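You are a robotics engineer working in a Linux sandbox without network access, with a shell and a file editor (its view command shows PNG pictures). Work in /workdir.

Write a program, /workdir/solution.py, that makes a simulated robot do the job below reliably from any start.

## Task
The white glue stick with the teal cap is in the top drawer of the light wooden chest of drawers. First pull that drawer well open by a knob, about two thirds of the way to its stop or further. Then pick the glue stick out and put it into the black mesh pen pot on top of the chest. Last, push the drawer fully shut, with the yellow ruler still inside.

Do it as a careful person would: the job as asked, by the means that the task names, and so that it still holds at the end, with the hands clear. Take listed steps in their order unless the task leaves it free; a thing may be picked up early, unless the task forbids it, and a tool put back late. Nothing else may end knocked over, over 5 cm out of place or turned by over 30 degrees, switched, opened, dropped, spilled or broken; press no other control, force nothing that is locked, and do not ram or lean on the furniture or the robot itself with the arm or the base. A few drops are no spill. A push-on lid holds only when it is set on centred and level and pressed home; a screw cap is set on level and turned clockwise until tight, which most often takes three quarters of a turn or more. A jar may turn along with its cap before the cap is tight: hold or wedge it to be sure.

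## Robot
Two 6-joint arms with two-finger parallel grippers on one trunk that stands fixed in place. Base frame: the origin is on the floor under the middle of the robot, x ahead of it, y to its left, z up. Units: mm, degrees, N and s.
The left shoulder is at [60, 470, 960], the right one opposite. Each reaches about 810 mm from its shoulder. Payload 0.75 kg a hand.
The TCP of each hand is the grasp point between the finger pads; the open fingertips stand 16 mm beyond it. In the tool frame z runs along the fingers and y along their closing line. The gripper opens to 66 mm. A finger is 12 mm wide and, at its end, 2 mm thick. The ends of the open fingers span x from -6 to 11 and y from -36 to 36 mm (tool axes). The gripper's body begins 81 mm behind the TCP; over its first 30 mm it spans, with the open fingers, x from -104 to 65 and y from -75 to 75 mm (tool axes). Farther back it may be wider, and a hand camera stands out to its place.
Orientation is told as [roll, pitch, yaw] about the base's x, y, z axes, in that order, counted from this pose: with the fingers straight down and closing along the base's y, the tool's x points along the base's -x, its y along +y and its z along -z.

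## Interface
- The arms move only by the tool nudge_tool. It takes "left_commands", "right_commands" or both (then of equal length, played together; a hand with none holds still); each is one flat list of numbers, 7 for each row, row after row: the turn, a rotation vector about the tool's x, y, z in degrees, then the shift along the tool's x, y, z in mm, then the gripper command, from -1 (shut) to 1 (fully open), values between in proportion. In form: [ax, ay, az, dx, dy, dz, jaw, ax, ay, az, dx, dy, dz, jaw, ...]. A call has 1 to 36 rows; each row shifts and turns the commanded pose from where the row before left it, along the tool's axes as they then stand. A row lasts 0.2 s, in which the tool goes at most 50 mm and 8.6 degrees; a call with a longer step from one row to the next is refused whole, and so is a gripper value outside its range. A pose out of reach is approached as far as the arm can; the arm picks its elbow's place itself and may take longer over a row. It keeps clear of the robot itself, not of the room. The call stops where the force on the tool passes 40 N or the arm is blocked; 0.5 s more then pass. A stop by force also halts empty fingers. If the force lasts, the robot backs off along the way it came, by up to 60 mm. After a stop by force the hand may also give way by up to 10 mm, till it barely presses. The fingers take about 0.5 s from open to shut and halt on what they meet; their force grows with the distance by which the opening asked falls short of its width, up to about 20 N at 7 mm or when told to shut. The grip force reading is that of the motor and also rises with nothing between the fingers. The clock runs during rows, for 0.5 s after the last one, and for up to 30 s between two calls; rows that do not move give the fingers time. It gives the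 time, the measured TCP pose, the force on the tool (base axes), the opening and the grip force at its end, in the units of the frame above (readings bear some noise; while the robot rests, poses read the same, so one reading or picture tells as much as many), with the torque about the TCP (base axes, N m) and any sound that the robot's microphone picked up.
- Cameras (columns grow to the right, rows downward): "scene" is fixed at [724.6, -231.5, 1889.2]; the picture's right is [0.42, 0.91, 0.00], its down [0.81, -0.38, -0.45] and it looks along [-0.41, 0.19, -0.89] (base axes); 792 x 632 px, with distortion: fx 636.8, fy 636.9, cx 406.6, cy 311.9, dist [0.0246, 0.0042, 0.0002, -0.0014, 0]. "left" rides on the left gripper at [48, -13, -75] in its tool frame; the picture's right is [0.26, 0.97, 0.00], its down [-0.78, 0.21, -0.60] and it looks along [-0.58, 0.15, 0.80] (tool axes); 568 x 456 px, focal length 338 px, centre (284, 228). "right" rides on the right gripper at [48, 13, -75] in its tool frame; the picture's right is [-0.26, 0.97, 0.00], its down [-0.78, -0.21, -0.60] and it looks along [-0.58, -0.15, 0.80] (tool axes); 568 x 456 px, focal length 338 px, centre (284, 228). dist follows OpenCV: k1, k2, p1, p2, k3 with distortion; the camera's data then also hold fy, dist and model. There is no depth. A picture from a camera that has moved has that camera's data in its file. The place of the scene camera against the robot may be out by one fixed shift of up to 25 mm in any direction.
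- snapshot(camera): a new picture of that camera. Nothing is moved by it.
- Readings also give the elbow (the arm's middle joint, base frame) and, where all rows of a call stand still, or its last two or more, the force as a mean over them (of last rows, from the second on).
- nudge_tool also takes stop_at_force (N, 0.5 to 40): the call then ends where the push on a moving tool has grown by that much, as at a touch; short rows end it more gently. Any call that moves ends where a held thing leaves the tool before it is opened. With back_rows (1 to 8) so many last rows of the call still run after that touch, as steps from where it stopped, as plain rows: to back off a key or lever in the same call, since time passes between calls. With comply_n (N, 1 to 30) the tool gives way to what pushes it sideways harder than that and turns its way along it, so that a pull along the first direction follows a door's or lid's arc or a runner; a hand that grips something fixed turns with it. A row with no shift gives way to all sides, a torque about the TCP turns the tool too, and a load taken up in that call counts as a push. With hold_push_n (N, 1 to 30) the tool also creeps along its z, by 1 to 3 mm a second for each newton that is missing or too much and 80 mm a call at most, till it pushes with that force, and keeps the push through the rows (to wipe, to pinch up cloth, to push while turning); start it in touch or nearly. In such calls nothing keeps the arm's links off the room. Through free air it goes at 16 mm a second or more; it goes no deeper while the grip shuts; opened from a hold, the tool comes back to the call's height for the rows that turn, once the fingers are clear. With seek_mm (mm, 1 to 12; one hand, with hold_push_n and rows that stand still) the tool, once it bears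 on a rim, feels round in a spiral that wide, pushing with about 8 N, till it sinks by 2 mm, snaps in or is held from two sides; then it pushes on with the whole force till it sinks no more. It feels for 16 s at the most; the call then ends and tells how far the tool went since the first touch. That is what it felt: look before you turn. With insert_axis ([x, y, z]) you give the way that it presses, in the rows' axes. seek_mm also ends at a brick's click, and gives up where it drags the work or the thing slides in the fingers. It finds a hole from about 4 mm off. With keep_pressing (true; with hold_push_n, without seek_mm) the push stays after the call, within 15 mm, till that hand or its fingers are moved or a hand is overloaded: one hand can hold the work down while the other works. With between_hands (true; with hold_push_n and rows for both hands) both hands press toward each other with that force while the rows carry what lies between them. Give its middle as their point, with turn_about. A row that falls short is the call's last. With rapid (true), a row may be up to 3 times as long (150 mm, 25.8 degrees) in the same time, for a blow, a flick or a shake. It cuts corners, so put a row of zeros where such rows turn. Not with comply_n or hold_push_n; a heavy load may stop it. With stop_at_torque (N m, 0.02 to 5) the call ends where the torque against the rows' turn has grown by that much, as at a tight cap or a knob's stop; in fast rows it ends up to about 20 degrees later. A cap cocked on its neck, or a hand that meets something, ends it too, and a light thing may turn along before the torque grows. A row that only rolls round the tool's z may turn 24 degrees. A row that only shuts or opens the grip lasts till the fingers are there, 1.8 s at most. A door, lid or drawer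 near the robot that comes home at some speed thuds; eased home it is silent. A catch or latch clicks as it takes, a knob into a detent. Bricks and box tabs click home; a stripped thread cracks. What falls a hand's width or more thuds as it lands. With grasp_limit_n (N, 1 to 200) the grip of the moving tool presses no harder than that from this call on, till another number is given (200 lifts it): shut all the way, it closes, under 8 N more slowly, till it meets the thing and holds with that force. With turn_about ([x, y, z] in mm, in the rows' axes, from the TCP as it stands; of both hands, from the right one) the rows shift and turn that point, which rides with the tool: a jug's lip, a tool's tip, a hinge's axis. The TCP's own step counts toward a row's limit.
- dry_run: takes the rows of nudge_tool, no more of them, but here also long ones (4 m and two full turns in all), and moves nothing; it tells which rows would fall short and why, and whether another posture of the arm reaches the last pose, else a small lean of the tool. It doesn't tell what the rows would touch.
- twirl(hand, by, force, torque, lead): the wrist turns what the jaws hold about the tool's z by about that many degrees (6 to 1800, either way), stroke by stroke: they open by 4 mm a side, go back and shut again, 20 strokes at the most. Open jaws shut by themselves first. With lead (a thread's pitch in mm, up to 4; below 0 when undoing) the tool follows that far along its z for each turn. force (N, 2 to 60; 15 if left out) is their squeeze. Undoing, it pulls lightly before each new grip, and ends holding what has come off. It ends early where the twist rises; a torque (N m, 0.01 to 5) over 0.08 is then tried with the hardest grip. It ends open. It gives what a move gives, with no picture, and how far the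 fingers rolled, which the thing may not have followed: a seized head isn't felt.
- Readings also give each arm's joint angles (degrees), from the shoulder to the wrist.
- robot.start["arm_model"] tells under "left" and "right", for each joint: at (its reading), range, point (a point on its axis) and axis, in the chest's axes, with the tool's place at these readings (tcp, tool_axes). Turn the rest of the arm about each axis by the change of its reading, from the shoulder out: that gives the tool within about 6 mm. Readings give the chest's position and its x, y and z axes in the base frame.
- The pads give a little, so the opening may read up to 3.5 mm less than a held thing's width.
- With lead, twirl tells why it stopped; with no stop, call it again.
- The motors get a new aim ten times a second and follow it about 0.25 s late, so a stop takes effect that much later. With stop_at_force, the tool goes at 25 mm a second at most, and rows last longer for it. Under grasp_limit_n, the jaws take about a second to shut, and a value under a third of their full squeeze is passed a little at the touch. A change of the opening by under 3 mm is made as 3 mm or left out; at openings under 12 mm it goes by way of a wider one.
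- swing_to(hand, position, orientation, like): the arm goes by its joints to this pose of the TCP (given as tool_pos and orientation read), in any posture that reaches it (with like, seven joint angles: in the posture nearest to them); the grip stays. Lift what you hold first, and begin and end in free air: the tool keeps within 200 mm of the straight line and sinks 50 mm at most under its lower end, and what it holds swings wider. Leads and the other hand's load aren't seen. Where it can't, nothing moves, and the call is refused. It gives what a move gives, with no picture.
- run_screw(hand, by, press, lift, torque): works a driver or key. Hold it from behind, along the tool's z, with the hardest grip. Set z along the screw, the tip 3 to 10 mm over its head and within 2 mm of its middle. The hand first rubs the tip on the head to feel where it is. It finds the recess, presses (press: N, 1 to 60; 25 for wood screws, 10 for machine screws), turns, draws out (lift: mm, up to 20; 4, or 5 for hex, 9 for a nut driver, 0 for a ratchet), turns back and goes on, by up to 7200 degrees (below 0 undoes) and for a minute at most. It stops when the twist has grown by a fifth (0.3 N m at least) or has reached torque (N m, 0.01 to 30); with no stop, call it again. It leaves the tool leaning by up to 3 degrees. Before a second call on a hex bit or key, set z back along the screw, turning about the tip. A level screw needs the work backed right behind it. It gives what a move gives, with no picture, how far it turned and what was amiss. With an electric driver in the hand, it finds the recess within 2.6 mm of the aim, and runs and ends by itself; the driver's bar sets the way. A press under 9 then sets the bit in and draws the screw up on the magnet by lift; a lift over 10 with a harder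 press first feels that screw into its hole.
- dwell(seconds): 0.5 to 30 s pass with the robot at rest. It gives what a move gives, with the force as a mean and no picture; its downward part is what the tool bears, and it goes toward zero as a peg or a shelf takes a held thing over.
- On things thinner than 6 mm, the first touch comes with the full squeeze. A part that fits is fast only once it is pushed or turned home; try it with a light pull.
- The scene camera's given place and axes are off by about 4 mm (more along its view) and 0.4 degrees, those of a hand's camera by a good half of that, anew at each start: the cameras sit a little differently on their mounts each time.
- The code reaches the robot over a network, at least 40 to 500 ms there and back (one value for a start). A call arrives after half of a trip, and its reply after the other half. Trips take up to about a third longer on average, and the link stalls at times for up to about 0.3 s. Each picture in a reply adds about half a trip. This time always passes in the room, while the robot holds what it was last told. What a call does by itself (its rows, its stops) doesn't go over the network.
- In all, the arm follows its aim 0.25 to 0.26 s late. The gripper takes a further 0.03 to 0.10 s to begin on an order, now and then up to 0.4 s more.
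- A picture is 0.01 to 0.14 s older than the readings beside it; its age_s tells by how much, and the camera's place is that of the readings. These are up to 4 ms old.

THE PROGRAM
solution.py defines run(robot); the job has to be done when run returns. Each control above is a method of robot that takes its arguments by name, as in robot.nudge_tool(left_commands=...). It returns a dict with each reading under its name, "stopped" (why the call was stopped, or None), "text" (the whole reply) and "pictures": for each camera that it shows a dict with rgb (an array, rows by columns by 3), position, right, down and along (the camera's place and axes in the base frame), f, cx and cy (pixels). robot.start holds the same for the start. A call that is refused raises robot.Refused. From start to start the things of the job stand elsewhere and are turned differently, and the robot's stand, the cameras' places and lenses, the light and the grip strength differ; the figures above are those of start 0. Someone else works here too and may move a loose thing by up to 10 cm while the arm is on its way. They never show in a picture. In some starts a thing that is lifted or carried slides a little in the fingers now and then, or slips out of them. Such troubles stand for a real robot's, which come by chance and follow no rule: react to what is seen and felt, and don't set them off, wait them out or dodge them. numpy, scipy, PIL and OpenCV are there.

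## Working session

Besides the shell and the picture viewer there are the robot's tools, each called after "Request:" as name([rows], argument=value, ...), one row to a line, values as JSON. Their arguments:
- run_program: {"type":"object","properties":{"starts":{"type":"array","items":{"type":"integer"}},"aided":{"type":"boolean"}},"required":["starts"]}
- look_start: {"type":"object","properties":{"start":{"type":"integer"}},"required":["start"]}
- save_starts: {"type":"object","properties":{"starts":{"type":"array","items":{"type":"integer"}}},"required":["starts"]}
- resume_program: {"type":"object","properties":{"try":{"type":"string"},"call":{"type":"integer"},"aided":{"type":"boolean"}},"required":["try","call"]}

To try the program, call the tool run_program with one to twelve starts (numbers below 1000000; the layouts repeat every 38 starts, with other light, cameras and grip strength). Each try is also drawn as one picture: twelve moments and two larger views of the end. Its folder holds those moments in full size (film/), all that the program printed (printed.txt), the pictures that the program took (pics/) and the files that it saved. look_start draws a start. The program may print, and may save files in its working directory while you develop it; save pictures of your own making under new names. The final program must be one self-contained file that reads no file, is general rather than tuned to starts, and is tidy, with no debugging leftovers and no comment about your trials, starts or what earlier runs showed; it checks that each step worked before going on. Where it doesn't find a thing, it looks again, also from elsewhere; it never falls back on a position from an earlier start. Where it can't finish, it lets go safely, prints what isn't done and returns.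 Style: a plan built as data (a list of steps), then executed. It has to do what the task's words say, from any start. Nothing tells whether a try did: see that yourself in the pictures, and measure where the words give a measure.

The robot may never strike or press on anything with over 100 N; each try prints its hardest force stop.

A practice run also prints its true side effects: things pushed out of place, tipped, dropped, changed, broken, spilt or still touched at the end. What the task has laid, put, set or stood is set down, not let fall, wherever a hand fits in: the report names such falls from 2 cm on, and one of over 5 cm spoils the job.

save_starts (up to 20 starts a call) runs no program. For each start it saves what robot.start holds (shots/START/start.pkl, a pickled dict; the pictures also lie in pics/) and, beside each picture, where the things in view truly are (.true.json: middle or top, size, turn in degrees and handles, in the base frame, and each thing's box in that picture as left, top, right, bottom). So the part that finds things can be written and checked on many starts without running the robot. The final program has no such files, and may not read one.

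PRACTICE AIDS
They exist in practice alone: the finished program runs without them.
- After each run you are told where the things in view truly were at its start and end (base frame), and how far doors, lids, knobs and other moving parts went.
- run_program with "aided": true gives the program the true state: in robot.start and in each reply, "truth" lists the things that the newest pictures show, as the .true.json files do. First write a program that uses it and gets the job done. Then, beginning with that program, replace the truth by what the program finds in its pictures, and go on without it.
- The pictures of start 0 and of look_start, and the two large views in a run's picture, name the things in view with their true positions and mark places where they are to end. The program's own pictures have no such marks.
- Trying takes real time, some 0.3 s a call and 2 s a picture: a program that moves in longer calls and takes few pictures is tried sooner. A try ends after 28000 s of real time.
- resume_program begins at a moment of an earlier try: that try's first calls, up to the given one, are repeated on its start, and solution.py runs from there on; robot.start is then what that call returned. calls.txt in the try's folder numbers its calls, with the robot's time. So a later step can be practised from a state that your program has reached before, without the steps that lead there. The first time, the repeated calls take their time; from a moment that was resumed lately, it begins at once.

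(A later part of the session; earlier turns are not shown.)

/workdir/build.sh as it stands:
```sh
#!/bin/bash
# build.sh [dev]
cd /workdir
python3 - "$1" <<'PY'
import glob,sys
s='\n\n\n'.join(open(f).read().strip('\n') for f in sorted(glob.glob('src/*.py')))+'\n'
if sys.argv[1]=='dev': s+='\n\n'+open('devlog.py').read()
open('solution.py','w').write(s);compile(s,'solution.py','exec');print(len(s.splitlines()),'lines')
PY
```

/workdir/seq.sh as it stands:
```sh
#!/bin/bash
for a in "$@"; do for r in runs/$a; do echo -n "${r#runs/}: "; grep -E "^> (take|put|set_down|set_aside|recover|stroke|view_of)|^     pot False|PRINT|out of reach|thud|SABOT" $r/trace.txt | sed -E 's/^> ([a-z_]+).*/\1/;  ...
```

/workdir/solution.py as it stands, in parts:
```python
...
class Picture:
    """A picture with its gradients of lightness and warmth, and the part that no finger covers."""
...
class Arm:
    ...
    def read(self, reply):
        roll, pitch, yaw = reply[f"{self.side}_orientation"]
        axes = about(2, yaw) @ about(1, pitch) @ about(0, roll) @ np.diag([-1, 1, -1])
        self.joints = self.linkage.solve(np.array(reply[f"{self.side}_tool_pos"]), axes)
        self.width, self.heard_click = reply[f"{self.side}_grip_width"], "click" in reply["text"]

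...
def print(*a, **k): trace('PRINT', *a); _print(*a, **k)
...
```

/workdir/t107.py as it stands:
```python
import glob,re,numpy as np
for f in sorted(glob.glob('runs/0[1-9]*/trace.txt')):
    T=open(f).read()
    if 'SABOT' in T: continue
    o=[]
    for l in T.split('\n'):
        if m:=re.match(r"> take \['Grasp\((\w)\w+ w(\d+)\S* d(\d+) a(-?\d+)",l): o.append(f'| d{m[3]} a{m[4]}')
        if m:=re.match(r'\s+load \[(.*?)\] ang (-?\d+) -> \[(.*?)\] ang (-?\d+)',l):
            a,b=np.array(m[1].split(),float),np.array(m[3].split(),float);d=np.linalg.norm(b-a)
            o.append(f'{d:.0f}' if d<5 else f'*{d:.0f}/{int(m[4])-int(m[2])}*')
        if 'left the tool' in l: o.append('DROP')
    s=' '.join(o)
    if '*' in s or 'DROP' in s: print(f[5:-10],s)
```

```bash
cd /workdir && ./seq.sh '042_*' | cut -c1-200 && python3 t107.py | grep ^042; grep -A16 "^> set_down" runs/042_start83/trace.txt | cut -c1-190; grep -B9 "^> set_down" runs/042_start83/trace.txt | cut -c1-190
```

```text
042_start82: stroke take view_of put set_down stroke [Done.] 
042_start83: stroke take view_of put set_down stroke [Done.] 
042_start84: stroke take view_of put set_down stroke stroke [Done.] 
042_start85: stroke stroke take view_of put set_down stroke stroke [Done.] 
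042_start86: stroke take view_of put set_down stroke [Done.] 
042_start87: stroke stroke take view_of put set_down stroke stroke [Done.] 
042_start88: stroke take view_of put set_down [put the glue stick into the pen pot: things have shifted, and the way down is no longer free] recover put set_down stroke [Done.] 
042_start89: stroke take view_of put set_down stroke [Done.] 
042_start90: stroke take view_of put set_down stroke [Done.] 
042_start91: stroke stroke take view_of put set_down stroke stroke [Done.] 
042_start92: stroke stroke view_of take view_of put set_down stroke stroke [Done.] 
042_start93: stroke stroke take view_of put set_down stroke stroke [Done.] 
042_start83 | d28 a-35 1 *5/-1* 0
042_start89 | d23 a-25 *5/5* 4 *7/-5*
> set_down ['left', [[[-83.2, -257.0, 1101.0], [-4.7, 5.6, -6.8]], [[-96.5, -241.2, 1007.0], [-3.4, 4.1, -8.4]]], 36.0]
  #50 l 2 at [ -83.4 -255.8 1101.1] lag [ 3.2 -2.2 11. ] q [ 26  28  53 -16  53  27] off [ 0.6 -1.5  1.2 -1.6 -0.9  1. ] F [-7 17  8] w 23.4 23 T 146.7
  #51 l 18 at [ -95.7 -240.3 1003.9] lag [-1.8 -0.7  1.3] q [24 45 37 -8 67 21] off [ 0.  -0.7  1.3 -0.7 -1.1  0.3] F [ 13 -31 -10] w 23.4 23 T 151.0
  #52 l 6 at [ -96.7 -239.5 1002.9] lag [-0.8 -1.5  2.3] q [24 45 37 -7 66 21] off [ 0.2 -0.8  1.3 -1.1 -0.8  0.3] F [-4 11  7] w 35.6 0 T 153.1
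> withdraw []
  #53 l 10 at [ -57.  -286.2 1058.9] lag [ 3.7 -5.2 19. ] q [26 28 56 -9 65 24] off [ 0.5 -2.1  0.4 -1.   0.5  0.5] F [-9 26  6] w 35.6 0 T 155.9
  #54 l 10 at [ -52.8 -505.7 1176.2] lag [ 3.5 -4.3  6. ] q [17 -2 73 -7 90  2] off [ 0.8 -1.3  0.6 -1.2 -0.   0.3] F [-5 11  6] w 35.6 0 T 158.8
  #55 l 8 at [ -12.5 -678.4 1159.9] lag [ 4.6 -2.5  2.1] q [ -1 -19  91   1 109  -1] off [ 1.2 -1.1  0.5 -1.1  0.1  1. ] F [-8 10  9] w 35.6 0 T 161.1
  #56 l 6 at [ -12.  -679.6 1159.8] lag [ 4.1 -1.3  2.2] q [ -2 -19  91   1 109  -1] off [ 1.4 -1.   0.4 -1.2 -0.1  1. ] F [-6  6  5] w 66.0 0 T 163.2
> find_pot []
  #57 scene t 276.5+-1.7 true None
     pot True [ -91.9 -250.4] true None
> find_stick []
  #58 scene t 276.5+-1.7 true None
     stick True [ -90.7 -255.   946.6] true None
< put None cpu 17.9
> stroke [0.0]
  #44 scene t 276.4+-1.7 true None
     pot True [ -92.2 -246.1] true None
  #45 l 11 at [ 158.1 -264.9 1104.5] lag [ 3.6 -6.  19.4] q [ 36  21  61  29  63 -10] off [ 0.4 -2.   0.  -0.3  0.2  0.3] F [-1  7 -4] w 23.4 23 T 135.5
  #46 l 9 at [ -17.6 -324.8 1169.2] lag [ 1.  -7.1 21.3] q [27 17 54 -3 72 16] off [ 0.4 -1.8 -0.6 -1.4  0.2  0.7] F [-1  3 -6] w 23.4 24 T 138.0
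  #47 l 6 at [ -83.4 -259.3 1104.7] lag [-1.6  2.1  2.3] q [ 26  28  53 -14  55  25] off [ 0.3  0.3 -0.4 -1.5 -0.5  0.9] F [  9 -23  -8] w 23.4 23 T 139.9
  #48 look left scores [36. 38.] err [ 1.2  0.2 -0.  -4.1  1.4  1.  -3.9 -2.   1.2] t 276.4+-1.7 true None jump [ 1.7  0.7 -1.5] at [ -81.7 -258.6 1103.3] doubt 6
     load [-10.9   0.  -13.7] ang -37 -> [-11.    0.  -13.9] ang -37 centre [ -84.6 -254.6 1072.9] tilt 9 true None
  #49 scene t 276.5+-1.7 true None
     pot True [ -92.3 -246.2] true None
> set_down ['left', [[[-83.2, -257.0, 1101.0], [-4.7, 5.6, -6.8]], [[-96.5, -241.2, 1007.0], [-3.4, 4.1, -8.4]]], 36.0]
```

Request:
run_program(starts=[94,95,96,97,98,99,100,101,102,103,104,105])

```text
start 94: the program ran to its end; ended at 251 s after 92 calls; force stops 2, the hardest at 40 N; side effects: none; picture: runs/043_start94/film.png
truly, at the start (base frame, mm): top chest drawer middle [888.0, 181.0, 767.0], slid to 0.0 (shut 0.0, open 343.0); pen pot middle [658.0, 252.0, 949.0], turned -123.0 degrees
truly, at the end (base frame, mm): top chest drawer middle [888.0, 181.0, 767.0], slid to -0.0 (shut 0.0, open 343.0); glue stick middle [662.0, 251.0, 952.0], turned 107.0 degrees; pen pot middle [658.0, 252.0, 949.0], turned -123.0 degrees
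truly, parts that move: top chest drawer slides from 0 (shut) to 343 (open) mm: 0 at the start, 0 to 276.8 on the way, -0 at the end; desk fan speed dial turns from 0 (shut) to 120 (open) degrees: 0 at the start, 0 to 0 on the way, 0 at the end; desk fan vanes turns from 0 (shut) to 180 (open) degrees: 0 at the start, 0 to 0 on the way, 0 at the end; dial turns from 0 (shut) to 355 (open) degrees: 0 at the start, 0 to 0 on the way, 0 at the end; second chest drawer slides from 0 (shut) to 343 (open) mm: 0 at the start, 0 to 0 on the way, 0 at the end
Done.

start 95: the program ran to its end; ended at 361 s after 129 calls; force stops 1, the hardest at 40 N; side effects: none; picture: runs/043_start95/film.png
truly, at the start (base frame, mm): top chest drawer middle [853.0, 146.0, 767.0], slid to 0.0 (shut 0.0, open 343.0); pen pot middle [653.0, 177.0, 949.0], turned -158.0 degrees
truly, at the end (base frame, mm): top chest drawer middle [853.0, 146.0, 767.0], slid to -0.0 (shut 0.0, open 343.0); glue stick middle [647.0, 176.0, 952.0], turned 22.0 degrees; pen pot middle [653.0, 177.0, 949.0], turned -158.0 degrees
truly, parts that move: top chest drawer slides from 0 (shut) to 343 (open) mm: 0 at the start, 0 to 343 on the way, -0 at the end; desk fan speed dial turns from 0 (shut) to 120 (open) degrees: 0 at the start, 0 to 0 on the way, 0 at the end; dial turns from 0 (shut) to 355 (open) degrees: 0 at the start, 0 to 0 on the way, 0 at the end; second chest drawer slides from 0 (shut) to 343 (open) mm: 0 at the start, 0 to 0 on the way, 0 at the end; desk fan vanes turns from 0 (shut) to 180 (open) degrees: 0 at the start, 0 to 0 on the way, 0 at the end
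Done.

start 96: the program ran to its end; ended at 247 s after 90 calls; force stops 1, the hardest at 40 N; side effects: none; picture: runs/043_start96/film.png
truly, at the start (base frame, mm): top chest drawer middle [924.0, 146.0, 767.0], slid to 0.0 (shut 0.0, open 343.0); pen pot middle [661.0, 281.0, 949.0], turned -86.0 degrees
truly, at the end (base frame, mm): top chest drawer middle [924.0, 146.0, 767.0], slid to -0.0 (shut 0.0, open 343.0); glue stick middle [665.0, 286.0, 952.0], turned 51.0 degrees; pen pot middle [660.0, 283.0, 949.0], turned -85.0 degrees
truly, parts that move: top chest drawer slides from 0 (shut) to 343 (open) mm: 0 at the start, 0 to 274 on the way, -0 at the end; desk fan speed dial turns from 0 (shut) to 120 (open) degrees: 0 at the start, 0 to 0 on the way, 0 at the end; dial turns from 0 (shut) to 355 (open) degrees: 0 at the start, 0 to 0 on the way, 0 at the end; second chest drawer slides from 0 (shut) to 343 (open) mm: 0 at the start, 0 to 0 on the way, 0 at the end; desk fan vanes turns from 0 (shut) to 180 (open) degrees: 0 at the start, 0 to 0 on the way, 0 at the end
Done.

start 97: the program ran to its end; ended at 243 s after 84 calls; force stops 2, the hardest at 40 N; side effects: none; picture: runs/043_start97/film.png
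truly, at the start (base frame, mm): top chest drawer middle [711.0, 75.0, 767.0], slid to 0.0 (shut 0.0, open 343.0); pen pot middle [588.0, 41.0, 949.0], turned -156.0 degrees; desk fan vanes middle [595.0, 270.0, 1165.0], turned to 0.0 degrees (shut 0.0, open 180.0); desk fan speed dial middle [575.0, 249.0, 947.0], turned to 0.0 degrees (shut 0.0, open 120.0); desk fan middle [624.0, 299.0, 1099.0], turned -45.0 degrees
truly, at the end (base frame, mm): top chest drawer middle [711.0, 75.0, 767.0], slid to 0.0 (shut 0.0, open 343.0); glue stick middle [585.0, 44.0, 953.0], turned -104.0 degrees; pen pot middle [588.0, 41.0, 949.0], turned -156.0 degrees; desk fan vanes middle [595.0, 270.0, 1165.0], turned to 0.0 degrees (shut 0.0, open 180.0); desk fan speed dial middle [575.0, 249.0, 947.0], turned to 0.0 degrees (shut 0.0, open 120.0); desk fan middle [624.0, 299.0, 1099.0], turned -45.0 degrees; desk fan cord middle [571.0, 521.0, 909.0]; desk fan plug middle [528.0, 670.0, 1000.0], turned -45.0 degrees
truly, parts that move: top chest drawer slides from 0 (shut) to 343 (open) mm: 0 at the start, 0 to 227.3 on the way, 0 at the end; desk fan vanes turns from 0 (shut) to 180 (open) degrees: 0 at the start, 0 to 0 on the way, 0 at the end; desk fan speed dial turns from 0 (shut) to 120 (open) degrees: 0 at the start, 0 to 0 on the way, 0 at the end; dial turns from 0 (shut) to 355 (open) degrees: 0 at the start, 0 to 0 on the way, 0 at the end; second chest drawer slides from 0 (shut) to 343 (open) mm: 0 at the start, 0 to 0 on the way, 0 at the end
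Done.

start 98: the program ran to its end; ended at 345 s after 141 calls; force stops 4, the hardest at 40 N; side effects: none; picture: runs/043_start98/film.png
truly, at the start (base frame, mm): top chest drawer middle [782.0, 146.0, 767.0], slid to 0.0 (shut 0.0, open 343.0); pen pot middle [687.0, 132.0, 949.0], turned -54.0 degrees; desk fan vanes middle [666.0, 340.0, 1165.0], turned to 0.0 degrees (shut 0.0, open 180.0); desk fan speed dial middle [645.0, 320.0, 947.0], turned to 0.0 degrees (shut 0.0, open 120.0)
truly, at the end (base frame, mm): top chest drawer middle [782.0, 146.0, 767.0], slid to -0.0 (shut 0.0, open 343.0); glue stick middle [690.0, 136.0, 952.0], turned 122.0 degrees; pen pot middle [687.0, 132.0, 949.0], turned -54.0 degrees; desk fan vanes middle [666.0, 340.0, 1165.0], turned to 0.0 degrees (shut 0.0, open 180.0); desk fan plug middle [599.0, 740.0, 1000.0], turned -45.0 degrees; desk fan speed dial middle [645.0, 320.0, 947.0], turned to 0.0 degrees (shut 0.0, open 120.0); desk fan middle [695.0, 370.0, 1099.0], turned -45.0 degrees; desk fan cord middle [642.0, 592.0, 909.0]
truly, parts that move: top chest drawer slides from 0 (shut) to 343 (open) mm: 0 at the start, 0 to 278.1 on the way, -0 at the end; desk fan vanes turns from 0 (shut) to 180 (open) degrees: 0 at the start, 0 to 0 on the way, 0 at the end; desk fan speed dial turns from 0 (shut) to 120 (open) degrees: 0 at the start, 0 to 0 on the way, 0 at the end; dial turns from 0 (shut) to 355 (open) degrees: 0 at the start, 0 to 0 on the way, 0 at the end; second chest drawer slides from 0 (shut) to 343 (open) mm: 0 at the start, 0 to 0 on the way, 0 at the end
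Done.

start 99: the program ran to its end; ended at 538 s after 184 calls; force stops 4, the hardest at 40 N; side effects: none; picture: runs/043_start99/film.png
truly, at the start (base frame, mm): top chest drawer middle [888.0, 110.0, 767.0], slid to 0.0 (shut 0.0, open 343.0); pen pot middle [653.0, 190.0, 949.0], turned 49.0 degrees
truly, at the end (base frame, mm): top chest drawer middle [888.0, 110.0, 767.0], slid to 0.0 (shut 0.0, open 343.0); glue stick middle [652.0, 178.0, 952.0], turned 57.0 degrees; pen pot middle [653.0, 190.0, 949.0], turned 49.0 degrees
truly, parts that move: top chest drawer slides from 0 (shut) to 343 (open) mm: 0 at the start, 0 to 343 on the way, 0 at the end; desk fan speed dial turns from 0 (shut) to 120 (open) degrees: 0 at the start, 0 to 0 on the way, 0 at the end; dial turns from 0 (shut) to 355 (open) degrees: 0 at the start, 0 to 0 on the way, 0 at the end; second chest drawer slides from 0 (shut) to 343 (open) mm: 0 at the start, 0 to 0 on the way, 0 at the end; desk fan vanes turns from 0 (shut) to 180 (open) degrees: 0 at the start, 0 to 0 on the way, 0 at the end
Done.

start 100: the program ran to its end; ended at 312 s after 117 calls; force stops 4, the hardest at 40 N; side effects: none; picture: runs/043_start100/film.png
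truly, at the start (base frame, mm): top chest drawer middle [818.0, 181.0, 767.0], slid to 0.0 (shut 0.0, open 343.0); pen pot middle [713.0, 141.0, 949.0], turned -26.0 degrees; desk fan vanes middle [701.0, 376.0, 1165.0], turned to 0.0 degrees (shut 0.0, open 180.0)
truly, at the end (base frame, mm): top chest drawer middle [818.0, 181.0, 767.0], slid to -0.0 (shut 0.0, open 343.0); glue stick middle [713.0, 145.0, 952.0], turned -48.0 degrees; pen pot middle [713.0, 141.0, 949.0], turned -26.0 degrees; desk fan vanes middle [701.0, 376.0, 1165.0], turned to 0.0 degrees (shut 0.0, open 180.0)
truly, parts that move: top chest drawer slides from 0 (shut) to 343 (open) mm: 0 at the start, 0 to 280 on the way, -0 at the end; desk fan vanes turns from 0 (shut) to 180 (open) degrees: 0 at the start, 0 to 0 on the way, 0 at the end; desk fan speed dial turns from 0 (shut) to 120 (open) degrees: 0 at the start, 0 to 0 on the way, 0 at the end; dial turns from 0 (shut) to 355 (open) degrees: 0 at the start, 0 to 0 on the way, 0 at the end; second chest drawer slides from 0 (shut) to 343 (open) mm: 0 at the start, 0 to 0 on the way, 0 at the end
Done.

start 101: the program ran to its end; ended at 318 s after 131 calls; force stops 3, the hardest at 40 N; side effects: none; picture: runs/043_start101/film.png
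truly, at the start (base frame, mm): top chest drawer middle [853.0, 146.0, 767.0], slid to 0.0 (shut 0.0, open 343.0); pen pot middle [585.0, 250.0, 949.0], turned 13.0 degrees
truly, at the end (base frame, mm): top chest drawer middle [853.0, 146.0, 767.0], slid to -0.0 (shut 0.0, open 343.0); glue stick middle [582.0, 253.0, 952.0], turned -172.0 degrees; pen pot middle [585.0, 250.0, 949.0], turned 13.0 degrees
truly, parts that move: top chest drawer slides from 0 (shut) to 343 (open) mm: 0 at the start, 0 to 277.4 on the way, -0 at the end; desk fan speed dial turns from 0 (shut) to 120 (open) degrees: 0 at the start, 0 to 0 on the way, 0 at the end; desk fan vanes turns from 0 (shut) to 180 (open) degrees: 0 at the start, 0 to 0 on the way, 0 at the end; dial turns from 0 (shut) to 355 (open) degrees: 0 at the start, 0 to 0 on the way, 0 at the end; second chest drawer slides from 0 (shut) to 343 (open) mm: 0 at the start, 0 to 0 on the way, 0 at the end
Done.

start 102: the program ran to its end; ended at 221 s after 83 calls; force stops 1, the hardest at 40 N; side effects: none; picture: runs/043_start102/film.png
truly, at the start (base frame, mm): top chest drawer middle [818.0, 181.0, 767.0], slid to 0.0 (shut 0.0, open 343.0); pen pot middle [633.0, 238.0, 949.0], turned 134.0 degrees; desk fan vanes middle [701.0, 376.0, 1165.0], turned to 0.0 degrees (shut 0.0, open 180.0)
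truly, at the end (base frame, mm): top chest drawer middle [818.0, 181.0, 767.0], slid to -0.0 (shut 0.0, open 343.0); glue stick middle [645.0, 235.0, 952.0], turned 128.0 degrees; pen pot middle [633.0, 238.0, 949.0], turned 134.0 degrees; desk fan vanes middle [701.0, 376.0, 1165.0], turned to 0.0 degrees (shut 0.0, open 180.0)
truly, parts that move: top chest drawer slides from 0 (shut) to 343 (open) mm: 0 at the start, 0 to 274.9 on the way, -0 at the end; desk fan vanes turns from 0 (shut) to 180 (open) degrees: 0 at the start, 0 to 0 on the way, 0 at the end; desk fan speed dial turns from 0 (shut) to 120 (open) degrees: 0 at the start, 0 to 0 on the way, 0 at the end; dial turns from 0 (shut) to 355 (open) degrees: 0 at the start, 0 to 0 on the way, 0 at the end; second chest drawer slides from 0 (shut) to 343 (open) mm: 0 at the start, 0 to 0 on the way, 0 at the end
Done.

start 103: the program ran to its end; ended at 324 s after 124 calls; force stops 3, the hardest at 40 N; side effects: none; picture: runs/043_start103/film.png
truly, at the start (base frame, mm): top chest drawer middle [818.0, 110.0, 767.0], slid to 0.0 (shut 0.0, open 343.0); pen pot middle [598.0, 180.0, 949.0], turned -85.0 degrees; desk fan vanes middle [701.0, 305.0, 1165.0], turned to 0.0 degrees (shut 0.0, open 180.0)
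truly, at the end (base frame, mm): top chest drawer middle [818.0, 110.0, 767.0], slid to -0.0 (shut 0.0, open 343.0); glue stick middle [602.0, 181.0, 952.0], turned -163.0 degrees; pen pot middle [598.0, 180.0, 949.0], turned -85.0 degrees; desk fan vanes middle [701.0, 305.0, 1165.0], turned to 0.0 degrees (shut 0.0, open 180.0)
truly, parts that move: top chest drawer slides from 0 (shut) to 343 (open) mm: 0 at the start, 0 to 275.8 on the way, -0 at the end; desk fan vanes turns from 0 (shut) to 180 (open) degrees: 0 at the start, 0 to 0 on the way, 0 at the end; desk fan speed dial turns from 0 (shut) to 120 (open) degrees: 0 at the start, 0 to 0 on the way, 0 at the end; dial turns from 0 (shut) to 355 (open) degrees: 0 at the start, 0 to 0 on the way, 0 at the end; second chest drawer slides from 0 (shut) to 343 (open) mm: 0 at the start, 0 to 0 on the way, 0 at the end
Done.

start 104: the program ran to its end; ended at 263 s after 95 calls; force stops 1, the hardest at 40 N; side effects: none; picture: runs/043_start104/film.png
truly, at the start (base frame, mm): top chest drawer middle [706.0, -550.0, 767.0], slid to 0.0 (shut 0.0, open 343.0); pen pot middle [610.0, -512.0, 949.0], turned 1.0 degrees
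truly, at the end (base frame, mm): top chest drawer middle [706.0, -550.0, 767.0], slid to -0.0 (shut 0.0, open 343.0); glue stick middle [608.0, -504.0, 952.0], turned 35.0 degrees; pen pot middle [610.0, -512.0, 949.0], turned 1.0 degrees; dial middle [668.0, -610.0, 948.0], turned to 0.0 degrees (shut 0.0, open 355.0)
truly, parts that move: top chest drawer slides from 0 (shut) to 343 (open) mm: 0 at the start, 0 to 277.4 on the way, -0 at the end; dial turns from 0 (shut) to 355 (open) degrees: 0 at the start, 0 to 0 on the way, 0 at the end; desk fan vanes turns from 0 (shut) to 180 (open) degrees: 0 at the start, 0 to 0 on the way, 0 at the end; desk fan speed dial turns from 0 (shut) to 120 (open) degrees: 0 at the start, 0 to 0 on the way, 0 at the end; second chest drawer slides from 0 (shut) to 343 (open) mm: 0 at the start, 0 to 0 on the way, 0 at the end
Done.

start 105: the program ran to its end; ended at 240 s after 89 calls; force stops 1, the hardest at 40 N; side effects: none; picture: runs/043_start105/film.png
truly, at the start (base frame, mm): top chest drawer middle [853.0, 217.0, 767.0], slid to 0.0 (shut 0.0, open 343.0); pen pot middle [722.0, 194.0, 949.0], turned -47.0 degrees
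truly, at the end (base frame, mm): top chest drawer middle [853.0, 217.0, 767.0], slid to -0.0 (shut 0.0, open 343.0); glue stick middle [727.0, 188.0, 952.0], turned -117.0 degrees; pen pot middle [722.0, 194.0, 949.0], turned -47.0 degrees; desk fan vanes middle [736.0, 411.0, 1165.0], turned to 0.0 degrees (shut 0.0, open 180.0)
truly, parts that move: top chest drawer slides from 0 (shut) to 343 (open) mm: 0 at the start, 0 to 274.5 on the way, -0 at the end; desk fan speed dial turns from 0 (shut) to 120 (open) degrees: 0 at the start, 0 to 0 on the way, 0 at the end; dial turns from 0 (shut) to 355 (open) degrees: 0 at the start, 0 to 0 on the way, 0 at the end; second chest drawer slides from 0 (shut) to 343 (open) mm: 0 at the start, 0 to 0 on the way, 0 at the end; desk fan vanes turns from 0 (shut) to 180 (open) degrees: 0 at the start, 0 to 0 on the way, 0 at the end
Done.
```

```bash
cd /workdir && python3 t107.py | grep ^043; grep -l thud runs/04[0-3]*/trace.txt runs/039*/trace.txt; cp -r src src_final && ./build.sh && awk 'length>120' solution.py | wc -l && tail -48 solution.py && grep -cE "pickle|truth|trace" solution.py
```

```text
1772 lines
0
    def give_up(self):
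        """Sets a stick that is still held down where it came from, and takes the arms home."""
        if self.room.holder:
            self.set_aside(self.room.holder, self.picked_at)
        for arm in self.arms if self.scene_belief else []:
            arm.park()


# ---------------------------------------------------------------- the plan

Step = collections.namedtuple("Step", "name act is_done")
PLAN = [
    Step("find the chest of drawers", Job.find_chest, lambda job: job.scene_belief is not None),
    Step("find the pen pot", Job.find_pot, lambda job: job.room.pot is not None),
    Step("pull the drawer well open", Job.open_drawer, Job.is_open),
    Step("find the glue stick", Job.find_stick, lambda job: job.room.stick is not None),
    Step("pick the glue stick out", Job.pick, lambda job: job.room.holder is not None),
    Step("put the glue stick into the pen pot", Job.put, Job.is_in_pot),
    Step("push the drawer fully shut", Job.shut_drawer, Job.is_shut),
    Step("take the hands clear", Job.clear_hands, Job.is_done),
]
MOST_TRIES = 9


def steps_left(job):
    """The steps after the last one whose result holds; so a mishap leads back to the step that mends it."""
    return PLAN[max((k + 1 for k, step in enumerate(PLAN) if step.is_done(job)), default=0):]


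def run(robot):
    job, tries = Job(robot), collections.Counter()

    def attempt(name, act):
        """Tells whether an act ran to its end. A fit to a useless picture may end in a numerical error."""
        try:
            act(job)
        except (Failure, robot.Refused, ValueError, IndexError) as failure:
            print(f"{name}: {failure}")
            return False
        return True

    while (left := steps_left(job)) and tries[left[0]] < MOST_TRIES:
        tries[left[0]] += 1
        if not attempt(left[0].name, left[0].act):
            attempt("free the hands", Job.recover)
    if left:
        attempt("let go", Job.give_up)
    print("Not done: " + "; ".join(step.name for step in left) if left else "Done.")
0
```

Request:
run_program(starts=[106,107,108,109,110,111,112,113,114,115,116,117])

```text
start 106: the program ran to its end; ended at 348 s after 130 calls; force stops 1, the hardest at 40 N; side effects: none; picture: runs/044_start106/film.png
truly, at the start (base frame, mm): top chest drawer middle [818.0, 110.0, 767.0], slid to 0.0 (shut 0.0, open 343.0); pen pot middle [617.0, 148.0, 949.0], turned 166.0 degrees; desk fan vanes middle [701.0, 305.0, 1165.0], turned to 0.0 degrees (shut 0.0, open 180.0)
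truly, at the end (base frame, mm): top chest drawer middle [818.0, 110.0, 767.0], slid to -0.0 (shut 0.0, open 343.0); glue stick middle [621.0, 145.0, 952.0], turned -29.0 degrees; pen pot middle [617.0, 148.0, 949.0], turned 166.0 degrees; desk fan vanes middle [701.0, 305.0, 1165.0], turned to 0.0 degrees (shut 0.0, open 180.0)
truly, parts that move: top chest drawer slides from 0 (shut) to 343 (open) mm: 0 at the start, 0 to 272.5 on the way, -0 at the end; desk fan vanes turns from 0 (shut) to 180 (open) degrees: 0 at the start, 0 to 0 on the way, 0 at the end; desk fan speed dial turns from 0 (shut) to 120 (open) degrees: 0 at the start, 0 to 0 on the way, 0 at the end; dial turns from 0 (shut) to 355 (open) degrees: 0 at the start, 0 to 0 on the way, 0 at the end; second chest drawer slides from 0 (shut) to 343 (open) mm: 0 at the start, 0 to 0 on the way, 0 at the end
put the glue stick into the pen pot: things have shifted, and the way down is no longer free
Done.

start 107: the program ran to its end; ended at 357 s after 126 calls; force stops 1, the hardest at 40 N; side effects: none; picture: runs/044_start107/film.png
truly, at the start (base frame, mm): top chest drawer middle [888.0, 110.0, 767.0], slid to 0.0 (shut 0.0, open 343.0); pen pot middle [652.0, 191.0, 949.0], turned 111.0 degrees
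truly, at the end (base frame, mm): top chest drawer middle [888.0, 110.0, 767.0], slid to -0.0 (shut 0.0, open 343.0); glue stick middle [644.0, 189.0, 954.0], turned 125.0 degrees; pen pot middle [652.0, 191.0, 949.0], turned 111.0 degrees
truly, parts that move: top chest drawer slides from 0 (shut) to 343 (open) mm: 0 at the start, 0 to 278.1 on the way, -0 at the end; desk fan speed dial turns from 0 (shut) to 120 (open) degrees: 0 at the start, 0 to 0 on the way, 0 at the end; desk fan vanes turns from 0 (shut) to 180 (open) degrees: 0 at the start, 0 to 0 on the way, 0 at the end; dial turns from 0 (shut) to 355 (open) degrees: 0 at the start, 0 to 0 on the way, 0 at the end; second chest drawer slides from 0 (shut) to 343 (open) mm: 0 at the start, 0 to 0 on the way, 0 at the end
Done.

start 108: the program ran to its end; ended at 226 s after 87 calls; force stops 1, the hardest at 40 N; side effects: none; picture: runs/044_start108/film.png
truly, at the start (base frame, mm): top chest drawer middle [924.0, 146.0, 767.0], slid to 0.0 (shut 0.0, open 343.0); pen pot middle [709.0, 243.0, 949.0], turned 15.0 degrees
truly, at the end (base frame, mm): top chest drawer middle [924.0, 146.0, 767.0], slid to -0.0 (shut 0.0, open 343.0); glue stick middle [719.0, 237.0, 952.0], turned 160.0 degrees; pen pot middle [709.0, 243.0, 949.0], turned 15.0 degrees
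truly, parts that move: top chest drawer slides from 0 (shut) to 343 (open) mm: 0 at the start, 0 to 276.1 on the way, -0 at the end; desk fan speed dial turns from 0 (shut) to 120 (open) degrees: 0 at the start, 0 to 0 on the way, 0 at the end; dial turns from 0 (shut) to 355 (open) degrees: 0 at the start, 0 to 0 on the way, 0 at the end; second chest drawer slides from 0 (shut) to 343 (open) mm: 0 at the start, 0 to 0 on the way, 0 at the end; desk fan vanes turns from 0 (shut) to 180 (open) degrees: 0 at the start, 0 to 0 on the way, 0 at the end
Done.

start 109: the program ran to its end; ended at 284 s after 109 calls; force stops 4, the hardest at 40 N; side effects: none; picture: runs/044_start109/film.png
truly, at the start (base frame, mm): top chest drawer middle [853.0, 146.0, 767.0], slid to 0.0 (shut 0.0, open 343.0); pen pot middle [588.0, 243.0, 949.0], turned -40.0 degrees
truly, at the end (base frame, mm): top chest drawer middle [853.0, 146.0, 767.0], slid to -0.0 (shut 0.0, open 343.0); glue stick middle [596.0, 244.0, 952.0], turned -143.0 degrees; pen pot middle [588.0, 243.0, 949.0], turned -40.0 degrees
truly, parts that move: top chest drawer slides from 0 (shut) to 343 (open) mm: 0 at the start, 0 to 281.8 on the way, -0 at the end; desk fan speed dial turns from 0 (shut) to 120 (open) degrees: 0 at the start, 0 to 0 on the way, 0 at the end; desk fan vanes turns from 0 (shut) to 180 (open) degrees: 0 at the start, 0 to 0 on the way, 0 at the end; dial turns from 0 (shut) to 355 (open) degrees: 0 at the start, 0 to 0 on the way, 0 at the end; second chest drawer slides from 0 (shut) to 343 (open) mm: 0 at the start, 0 to 0 on the way, 0 at the end
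Done.

start 110: the program ran to its end; ended at 239 s after 94 calls; force stops 2, the hardest at 40 N; side effects: none; picture: runs/044_start110/film.png
truly, at the start (base frame, mm): top chest drawer middle [782.0, 146.0, 767.0], slid to 0.0 (shut 0.0, open 343.0); pen pot middle [658.0, 91.0, 949.0], turned -43.0 degrees
truly, at the end (base frame, mm): top chest drawer middle [782.0, 146.0, 767.0], slid to -0.0 (shut 0.0, open 343.0); glue stick middle [668.0, 82.0, 952.0], turned 152.0 degrees; pen pot middle [658.0, 91.0, 949.0], turned -43.0 degrees; desk fan vanes middle [666.0, 340.0, 1165.0], turned to 0.0 degrees (shut 0.0, open 180.0); desk fan middle [695.0, 370.0, 1099.0], turned -45.0 degrees; desk fan speed dial middle [645.0, 320.0, 947.0], turned to 0.0 degrees (shut 0.0, open 120.0)
truly, parts that move: top chest drawer slides from 0 (shut) to 343 (open) mm: 0 at the start, 0 to 273 on the way, -0 at the end; desk fan speed dial turns from 0 (shut) to 120 (open) degrees: 0 at the start, 0 to 0 on the way, 0 at the end; dial turns from 0 (shut) to 355 (open) degrees: 0 at the start, 0 to 0 on the way, 0 at the end; desk fan vanes turns from 0 (shut) to 180 (open) degrees: 0 at the start, 0 to 0 on the way, 0 at the end; second chest drawer slides from 0 (shut) to 343 (open) mm: 0 at the start, 0 to 0 on the way, 0 at the end
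Done.

start 111: the program ran to its end; ended at 242 s after 85 calls; force stops 1, the hardest at 40 N; side effects: none; picture: runs/044_start111/film.png
truly, at the start (base frame, mm): top chest drawer middle [853.0, 217.0, 767.0], slid to 0.0 (shut 0.0, open 343.0); pen pot middle [699.0, 216.0, 949.0], turned -161.0 degrees
truly, at the end (base frame, mm): top chest drawer middle [853.0, 217.0, 767.0], slid to -0.0 (shut 0.0, open 343.0); glue stick middle [720.0, 213.0, 952.0], turned -117.0 degrees; pen pot middle [699.0, 216.0, 949.0], turned -161.0 degrees; desk fan vanes middle [736.0, 411.0, 1165.0], turned to 0.0 degrees (shut 0.0, open 180.0)
truly, parts that move: top chest drawer slides from 0 (shut) to 343 (open) mm: 0 at the start, 0 to 274.7 on the way, -0 at the end; desk fan speed dial turns from 0 (shut) to 120 (open) degrees: 0 at the start, 0 to 0 on the way, 0 at the end; dial turns from 0 (shut) to 355 (open) degrees: 0 at the start, 0 to 0 on the way, 0 at the end; second chest drawer slides from 0 (shut) to 343 (open) mm: 0 at the start, 0 to 0 on the way, 0 at the end; desk fan vanes turns from 0 (shut) to 180 (open) degrees: 0 at the start, 0 to 0 on the way, 0 at the end
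Done.

start 112: the program ran to its end; ended at 554 s after 170 calls; force stops 1, the hardest at 40 N; side effects: none; picture: runs/044_start112/film.png
truly, at the start (base frame, mm): top chest drawer middle [782.0, 75.0, 767.0], slid to 0.0 (shut 0.0, open 343.0); pen pot middle [591.0, 113.0, 949.0], turned -10.0 degrees; desk fan plug middle [599.0, 670.0, 1000.0], turned -45.0 degrees; desk fan vanes middle [666.0, 270.0, 1165.0], turned to 0.0 degrees (shut 0.0, open 180.0); desk fan cord middle [642.0, 521.0, 909.0]
truly, at the end (base frame, mm): top chest drawer middle [782.0, 75.0, 767.0], slid to -0.0 (shut 0.0, open 343.0); glue stick middle [573.0, 160.0, 952.0], turned -21.0 degrees; pen pot middle [563.0, 161.0, 949.0], turned -10.0 degrees; desk fan vanes middle [666.0, 270.0, 1165.0], turned to 0.0 degrees (shut 0.0, open 180.0); desk fan cord middle [642.0, 521.0, 909.0]
truly, parts that move: top chest drawer slides from 0 (shut) to 343 (open) mm: 0 at the start, 0 to 327.5 on the way, -0 at the end; desk fan vanes turns from 0 (shut) to 180 (open) degrees: 0 at the start, 0 to 0 on the way, 0 at the end; desk fan speed dial turns from 0 (shut) to 120 (open) degrees: 0 at the start, 0 to 0 on the way, 0 at the end; dial turns from 0 (shut) to 355 (open) degrees: 0 at the start, 0 to 0 on the way, 0 at the end; second chest drawer slides from 0 (shut) to 343 (open) mm: 0 at the start, 0 to 0 on the way, 0 at the end
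Done.

start 113: the program ran to its end; ended at 339 s after 130 calls; force stops 2, the hardest at 40 N; side effects: none; picture: runs/044_start113/film.png
truly, at the start (base frame, mm): top chest drawer middle [818.0, 110.0, 767.0], slid to 0.0 (shut 0.0, open 343.0); pen pot middle [608.0, 199.0, 949.0], turned -127.0 degrees; desk fan vanes middle [701.0, 305.0, 1165.0], turned to 0.0 degrees (shut 0.0, open 180.0)
truly, at the end (base frame, mm): top chest drawer middle [818.0, 110.0, 767.0], slid to -0.0 (shut 0.0, open 343.0); glue stick middle [618.0, 195.0, 952.0], turned -55.0 degrees; pen pot middle [608.0, 199.0, 949.0], turned -126.0 degrees; desk fan vanes middle [701.0, 305.0, 1165.0], turned to 0.0 degrees (shut 0.0, open 180.0)
truly, parts that move: top chest drawer slides from 0 (shut) to 343 (open) mm: 0 at the start, 0 to 279.3 on the way, -0 at the end; desk fan vanes turns from 0 (shut) to 180 (open) degrees: 0 at the start, 0 to 0 on the way, 0 at the end; desk fan speed dial turns from 0 (shut) to 120 (open) degrees: 0 at the start, 0 to 0 on the way, 0 at the end; dial turns from 0 (shut) to 355 (open) degrees: 0 at the start, 0 to 0 on the way, 0 at the end; second chest drawer slides from 0 (shut) to 343 (open) mm: 0 at the start, 0 to 0 on the way, 0 at the end
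Done.

start 114: the program ran to its end; ended at 358 s after 130 calls; force stops 2, the hardest at 40 N; side effects: none; picture: runs/044_start114/film.png
truly, at the start (base frame, mm): top chest drawer middle [818.0, 110.0, 767.0], slid to 0.0 (shut 0.0, open 343.0); pen pot middle [550.0, 218.0, 949.0], turned -105.0 degrees
truly, at the end (base frame, mm): top chest drawer middle [817.0, 110.0, 767.0], slid to 0.2 (shut 0.0, open 343.0); glue stick middle [550.0, 224.0, 952.0], turned -66.0 degrees; pen pot middle [550.0, 218.0, 949.0], turned -105.0 degrees; desk fan vanes middle [701.0, 305.0, 1165.0], turned to 0.0 degrees (shut 0.0, open 180.0)
truly, parts that move: top chest drawer slides from 0 (shut) to 343 (open) mm: 0 at the start, 0 to 278.3 on the way, 0.2 at the end; desk fan speed dial turns from 0 (shut) to 120 (open) degrees: 0 at the start, 0 to 0 on the way, 0 at the end; dial turns from 0 (shut) to 355 (open) degrees: 0 at the start, 0 to 0 on the way, 0 at the end; second chest drawer slides from 0 (shut) to 343 (open) mm: 0 at the start, 0 to 0 on the way, 0 at the end; desk fan vanes turns from 0 (shut) to 180 (open) degrees: 0 at the start, 0 to 0 on the way, 0 at the end
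Done.

start 115: the program ran to its end; ended at 333 s after 135 calls; force stops 1, the hardest at 40 N; side effects: none; picture: runs/044_start115/film.png
truly, at the start (base frame, mm): top chest drawer middle [711.0, 146.0, 767.0], slid to 0.0 (shut 0.0, open 343.0); pen pot middle [604.0, 103.0, 949.0], turned -83.0 degrees; desk fan vanes middle [595.0, 340.0, 1165.0], turned to 0.0 degrees (shut 0.0, open 180.0); desk fan speed dial middle [575.0, 320.0, 947.0], turned to 0.0 degrees (shut 0.0, open 120.0); desk fan middle [624.0, 370.0, 1099.0], turned -45.0 degrees
truly, at the end (base frame, mm): top chest drawer middle [711.0, 146.0, 767.0], slid to -0.0 (shut 0.0, open 343.0); glue stick middle [603.0, 110.0, 952.0], turned 118.0 degrees; pen pot middle [604.0, 103.0, 949.0], turned -83.0 degrees; desk fan vanes middle [595.0, 340.0, 1165.0], turned to 0.0 degrees (shut 0.0, open 180.0); desk fan speed dial middle [575.0, 320.0, 947.0], turned to 0.0 degrees (shut 0.0, open 120.0); desk fan middle [624.0, 370.0, 1099.0], turned -45.0 degrees
truly, parts that move: top chest drawer slides from 0 (shut) to 343 (open) mm: 0 at the start, 0 to 227.5 on the way, -0 at the end; desk fan vanes turns from 0 (shut) to 180 (open) degrees: 0 at the start, 0 to 0 on the way, 0 at the end; desk fan speed dial turns from 0 (shut) to 120 (open) degrees: 0 at the start, 0 to 0 on the way, 0 at the end; dial turns from 0 (shut) to 355 (open) degrees: 0 at the start, 0 to 0 on the way, 0 at the end; second chest drawer slides from 0 (shut) to 343 (open) mm: 0 at the start, 0 to 0 on the way, 0 at the end
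Done.

start 116: the program ran to its end; ended at 235 s after 86 calls; force stops 2, the hardest at 40 N; side effects: none; picture: runs/044_start116/film.png
truly, at the start (base frame, mm): top chest drawer middle [711.0, 75.0, 767.0], slid to 0.0 (shut 0.0, open 343.0); pen pot middle [471.0, 174.0, 949.0], turned -30.0 degrees; desk fan vanes middle [595.0, 270.0, 1165.0], turned to 0.0 degrees (shut 0.0, open 180.0); desk fan speed dial middle [575.0, 249.0, 947.0], turned to 0.0 degrees (shut 0.0, open 120.0); desk fan middle [624.0, 299.0, 1099.0], turned -45.0 degrees
truly, at the end (base frame, mm): top chest drawer middle [711.0, 75.0, 767.0], slid to -0.0 (shut 0.0, open 343.0); glue stick middle [476.0, 178.0, 952.0], turned 89.0 degrees; pen pot middle [471.0, 174.0, 949.0], turned -30.0 degrees; desk fan vanes middle [595.0, 270.0, 1165.0], turned to 0.0 degrees (shut 0.0, open 180.0); desk fan cord middle [571.0, 521.0, 909.0]; desk fan middle [624.0, 299.0, 1099.0], turned -45.0 degrees; desk fan speed dial middle [575.0, 249.0, 947.0], turned to 0.0 degrees (shut 0.0, open 120.0)
truly, parts that move: top chest drawer slides from 0 (shut) to 343 (open) mm: 0 at the start, 0 to 227.4 on the way, -0 at the end; desk fan vanes turns from 0 (shut) to 180 (open) degrees: 0 at the start, 0 to 0 on the way, 0 at the end; desk fan speed dial turns from 0 (shut) to 120 (open) degrees: 0 at the start, 0 to 0 on the way, 0 at the end; dial turns from 0 (shut) to 355 (open) degrees: 0 at the start, 0 to 0 on the way, 0 at the end; second chest drawer slides from 0 (shut) to 343 (open) mm: 0 at the start, 0 to 0 on the way, 0 at the end
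Done.

start 117: the program ran to its end; ended at 525 s after 187 calls; force stops 2, the hardest at 40 N; side effects: none; picture: runs/044_start117/film.png
truly, at the start (base frame, mm): top chest drawer middle [853.0, 75.0, 767.0], slid to 0.0 (shut 0.0, open 343.0); pen pot middle [641.0, 128.0, 949.0], turned 79.0 degrees
truly, at the end (base frame, mm): top chest drawer middle [853.0, 75.0, 767.0], slid to 0.2 (shut 0.0, open 343.0); glue stick middle [712.0, 125.0, 952.0], turned -75.0 degrees; pen pot middle [708.0, 127.0, 949.0], turned 78.0 degrees
truly, parts that move: top chest drawer slides from 0 (shut) to 343 (open) mm: 0 at the start, 0 to 343 on the way, 0.2 at the end; desk fan speed dial turns from 0 (shut) to 120 (open) degrees: 0 at the start, 0 to 0 on the way, 0 at the end; desk fan vanes turns from 0 (shut) to 180 (open) degrees: 0 at the start, 0 to 0 on the way, 0 at the end; dial turns from 0 (shut) to 355 (open) degrees: 0 at the start, 0 to 0 on the way, 0 at the end; second chest drawer slides from 0 (shut) to 343 (open) mm: 0 at the start, 0 to 0 on the way, 0 at the end
Done.
```

```bash
cd /workdir && head -12 runs/044_start112/calls.txt | cut -c1-150; ls runs/044_start112/pics | grep scene.png | tr '\n' ' '; cat > t120.py <<'E'
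import glob,cv2,numpy as np,json,sys
exec(open('solution.py').read())
# scene pictures of the two tries whose pot ended elsewhere
rows=[]
for r in ('044_start112','044_start117'):
    fs=sorted(glob.glob(f'runs/{r}/pics/*_scene.png'))
    ims=[]
    for f in fs:
        im=cv2.resize(cv2.imread(f),(238,190),interpolation=cv2.INTER_AREA);cv2.putText(im,r[9:]+' '+f.split('/')[-1][:3],(2,12),0,.45,(0,255,255),1);ims.append(im)
    ims+=[np.zeros_like(ims[0])]*(-len(ims)%7)
    rows+=[np.hstack(ims[k:k+7]) for k in range(0,len(ims),7)]
cv2.imwrite('v/a.png',np.vstack(rows))
E
python3 t120.py
```

```text
1 24.7 s snapshot
2 31.7 s nudge_tool
3 34.1 s nudge_tool
4 39.9 s nudge_tool
5 44.6 s nudge_tool
6 45.0 s snapshot
7 49.3 s nudge_tool
8 49.9 s snapshot
9 53.6 s nudge_tool
10 56.0 s nudge_tool
11 59.0 s nudge_tool
12 61.8 s nudge_tool
000_scene.png 001_scene.png 056_scene.png 059_scene.png 081_scene.png 083_scene.png 102_scene.png 111_scene.png 113_scene.png 114_scene.png 132_scene.png 136_scene.png 145_scene.png 146_scene.png 202_scene.png 
```

View /workdir/v/a.png

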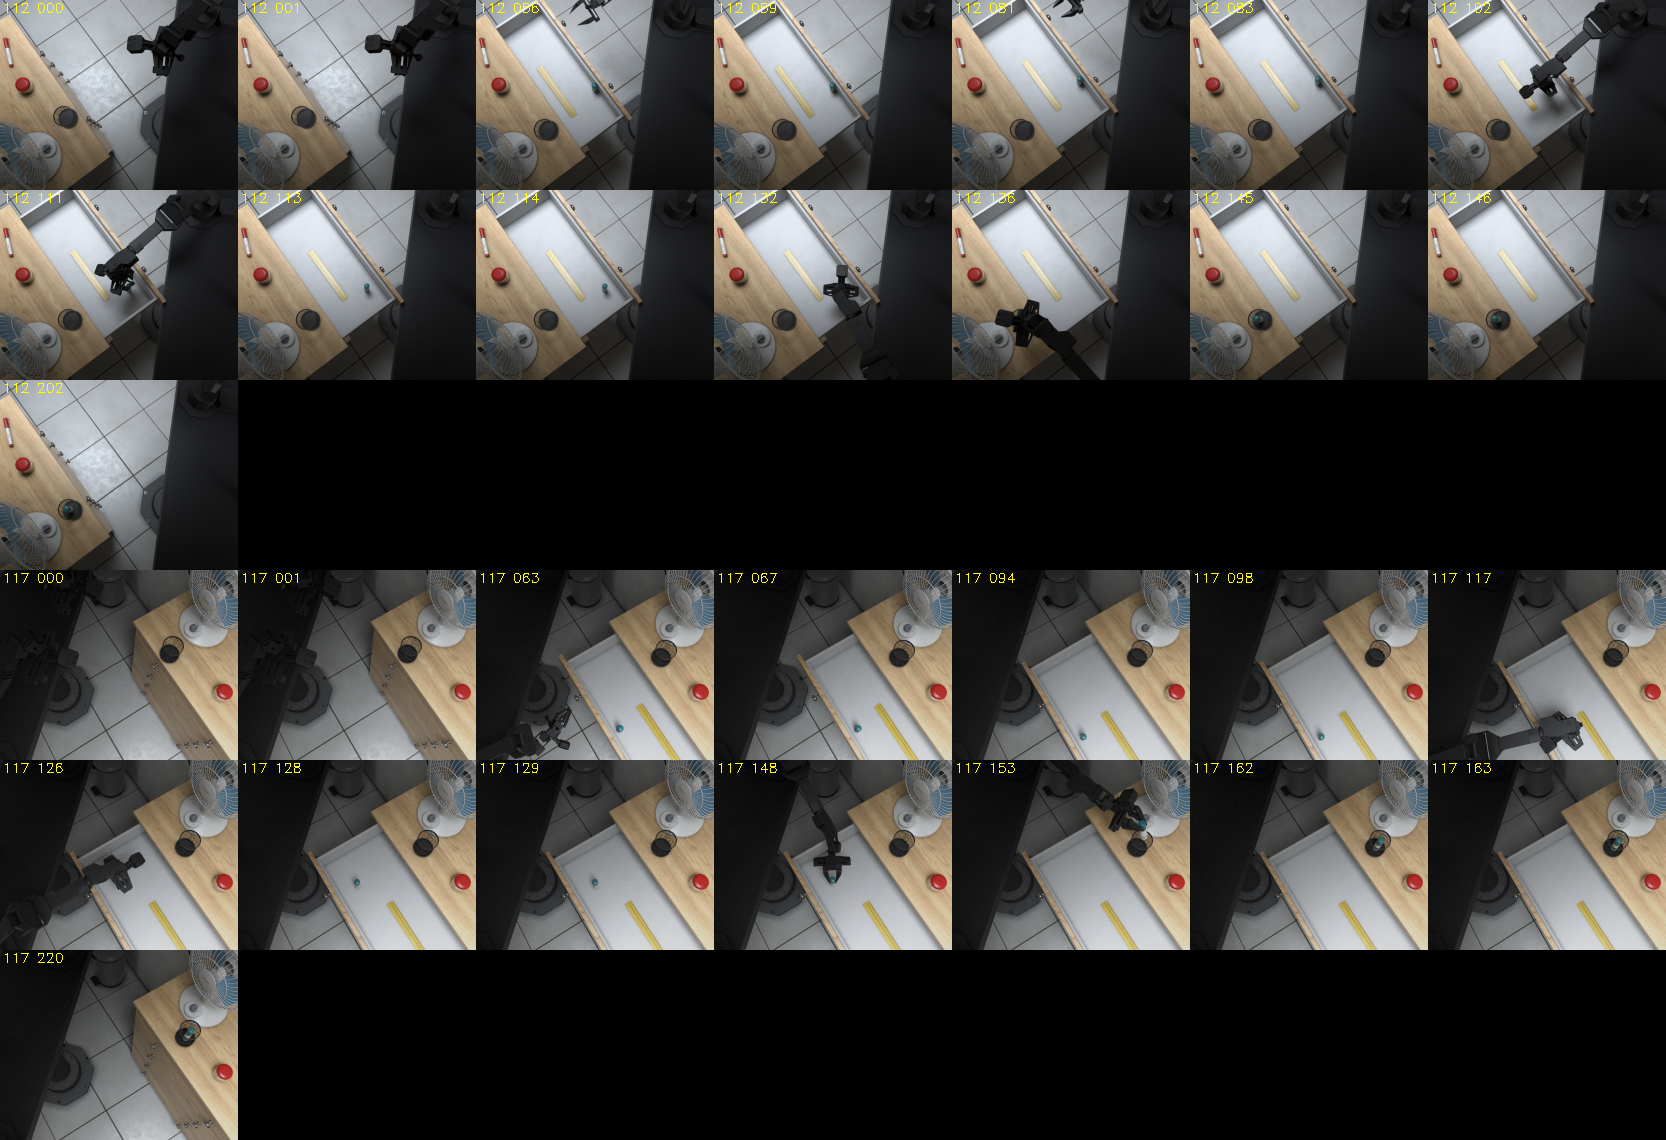

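```bash
cd /workdir && cat > t121.py <<'E'
import glob,cv2,numpy as np,json,sys
exec(open('solution.py').read())
tiles=[]
for r in sorted(glob.glob('runs/044_start*')):
    fs=sorted(glob.glob(f'{r}/pics/*_scene.png'))
    # last scene picture taken before the drawer is pushed: the later one of the last consecutive pair
    n=[int(f.split('/')[-1][:3]) for f in fs]
    k=max(i for i in range(2,len(n)) if n[i]-n[i-1]==1)
    im=cv2.resize(cv2.imread(fs[k]),(317,253),interpolation=cv2.INTER_AREA);cv2.putText(im,r[14:],(2,14),0,.5,(0,255,255),1);tiles.append(im)
    o=r[5:]
    for f in sorted(glob.glob(f'{r}/pics/*_left.png')+glob.glob(f'{r}/pics/*_right.png')):
        p=Picture(cv2.imread(f)[...,::-1]);red,green,blue=np.moveaxis(np.log(p.colour+12),-1,0)
        cool=np.minimum(green,blue)-red-.5*np.abs(green-blue)
        c,l,b,m=cv2.connectedComponentsWithStats(np.uint8(cool>.2))
        if c>1:
            j=1+b[1:,4].argmax()
            if b[j,4]>5000: o+=f' {f.split("/")[-1][:5]}:{m[j,0]:.0f},{m[j,1]:.0f},{np.sqrt(b[j,4]):.0f}'
    print(o)
cv2.imwrite('v/a.png',np.vstack([np.hstack(tiles[k:k+4]) for k in (0,4,8)]))
E
python3 t121.py
```

```text
044_start106 076_l:282,161,91 078_l:291,206,118 081_l:286,200,122 083_l:285,198,123 088_l:289,184,126 091_l:289,184,126 094_l:289,184,126
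044_start107 079_l:279,148,85 081_l:277,191,105 084_l:280,197,102 087_l:287,193,106 091_l:284,192,107
044_start108 049_l:282,156,83 052_l:277,195,109 054_l:279,196,110 057_l:280,193,113 063_l:279,194,112
044_start109 080_l:290,231,80 082_l:289,230,87 085_l:286,236,82 089_l:291,243,82
044_start110 053_l:290,169,94 055_l:287,210,114 058_l:280,222,108 060_l:284,212,118 066_l:276,219,97
044_start111 048_l:276,161,81 051_l:276,209,105 055_l:277,226,93 057_l:283,208,111 063_l:281,203,111
044_start112 094_r:270,145,74 097_r:274,199,96 099_r:270,200,97 101_r:270,199,96 105_r:271,199,98 125_l:288,157,90 127_l:285,208,115 129_l:289,201,116 131_l:288,202,115 135_l:290,202,120
044_start113 079_l:291,161,85 083_l:292,201,109 085_l:292,205,107 088_l:294,207,107 092_l:287,221,108
044_start114 075_l:286,171,93 078_l:289,228,120 080_l:288,227,121 083_l:288,225,121 089_l:284,218,92
044_start115 097_l:282,182,87 099_l:289,191,110 105_l:287,191,110
044_start116 050_r:284,141,92 054_r:277,183,114 061_r:277,174,118 063_r:276,173,116 068_r:278,172,116
044_start117 109_r:285,167,80 112_r:286,211,105 114_r:282,215,110 116_r:282,215,107 119_r:288,225,97 140_l:294,165,91 142_l:297,208,113 145_l:296,206,115 147_l:297,206,115 152_l:296,206,115
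```

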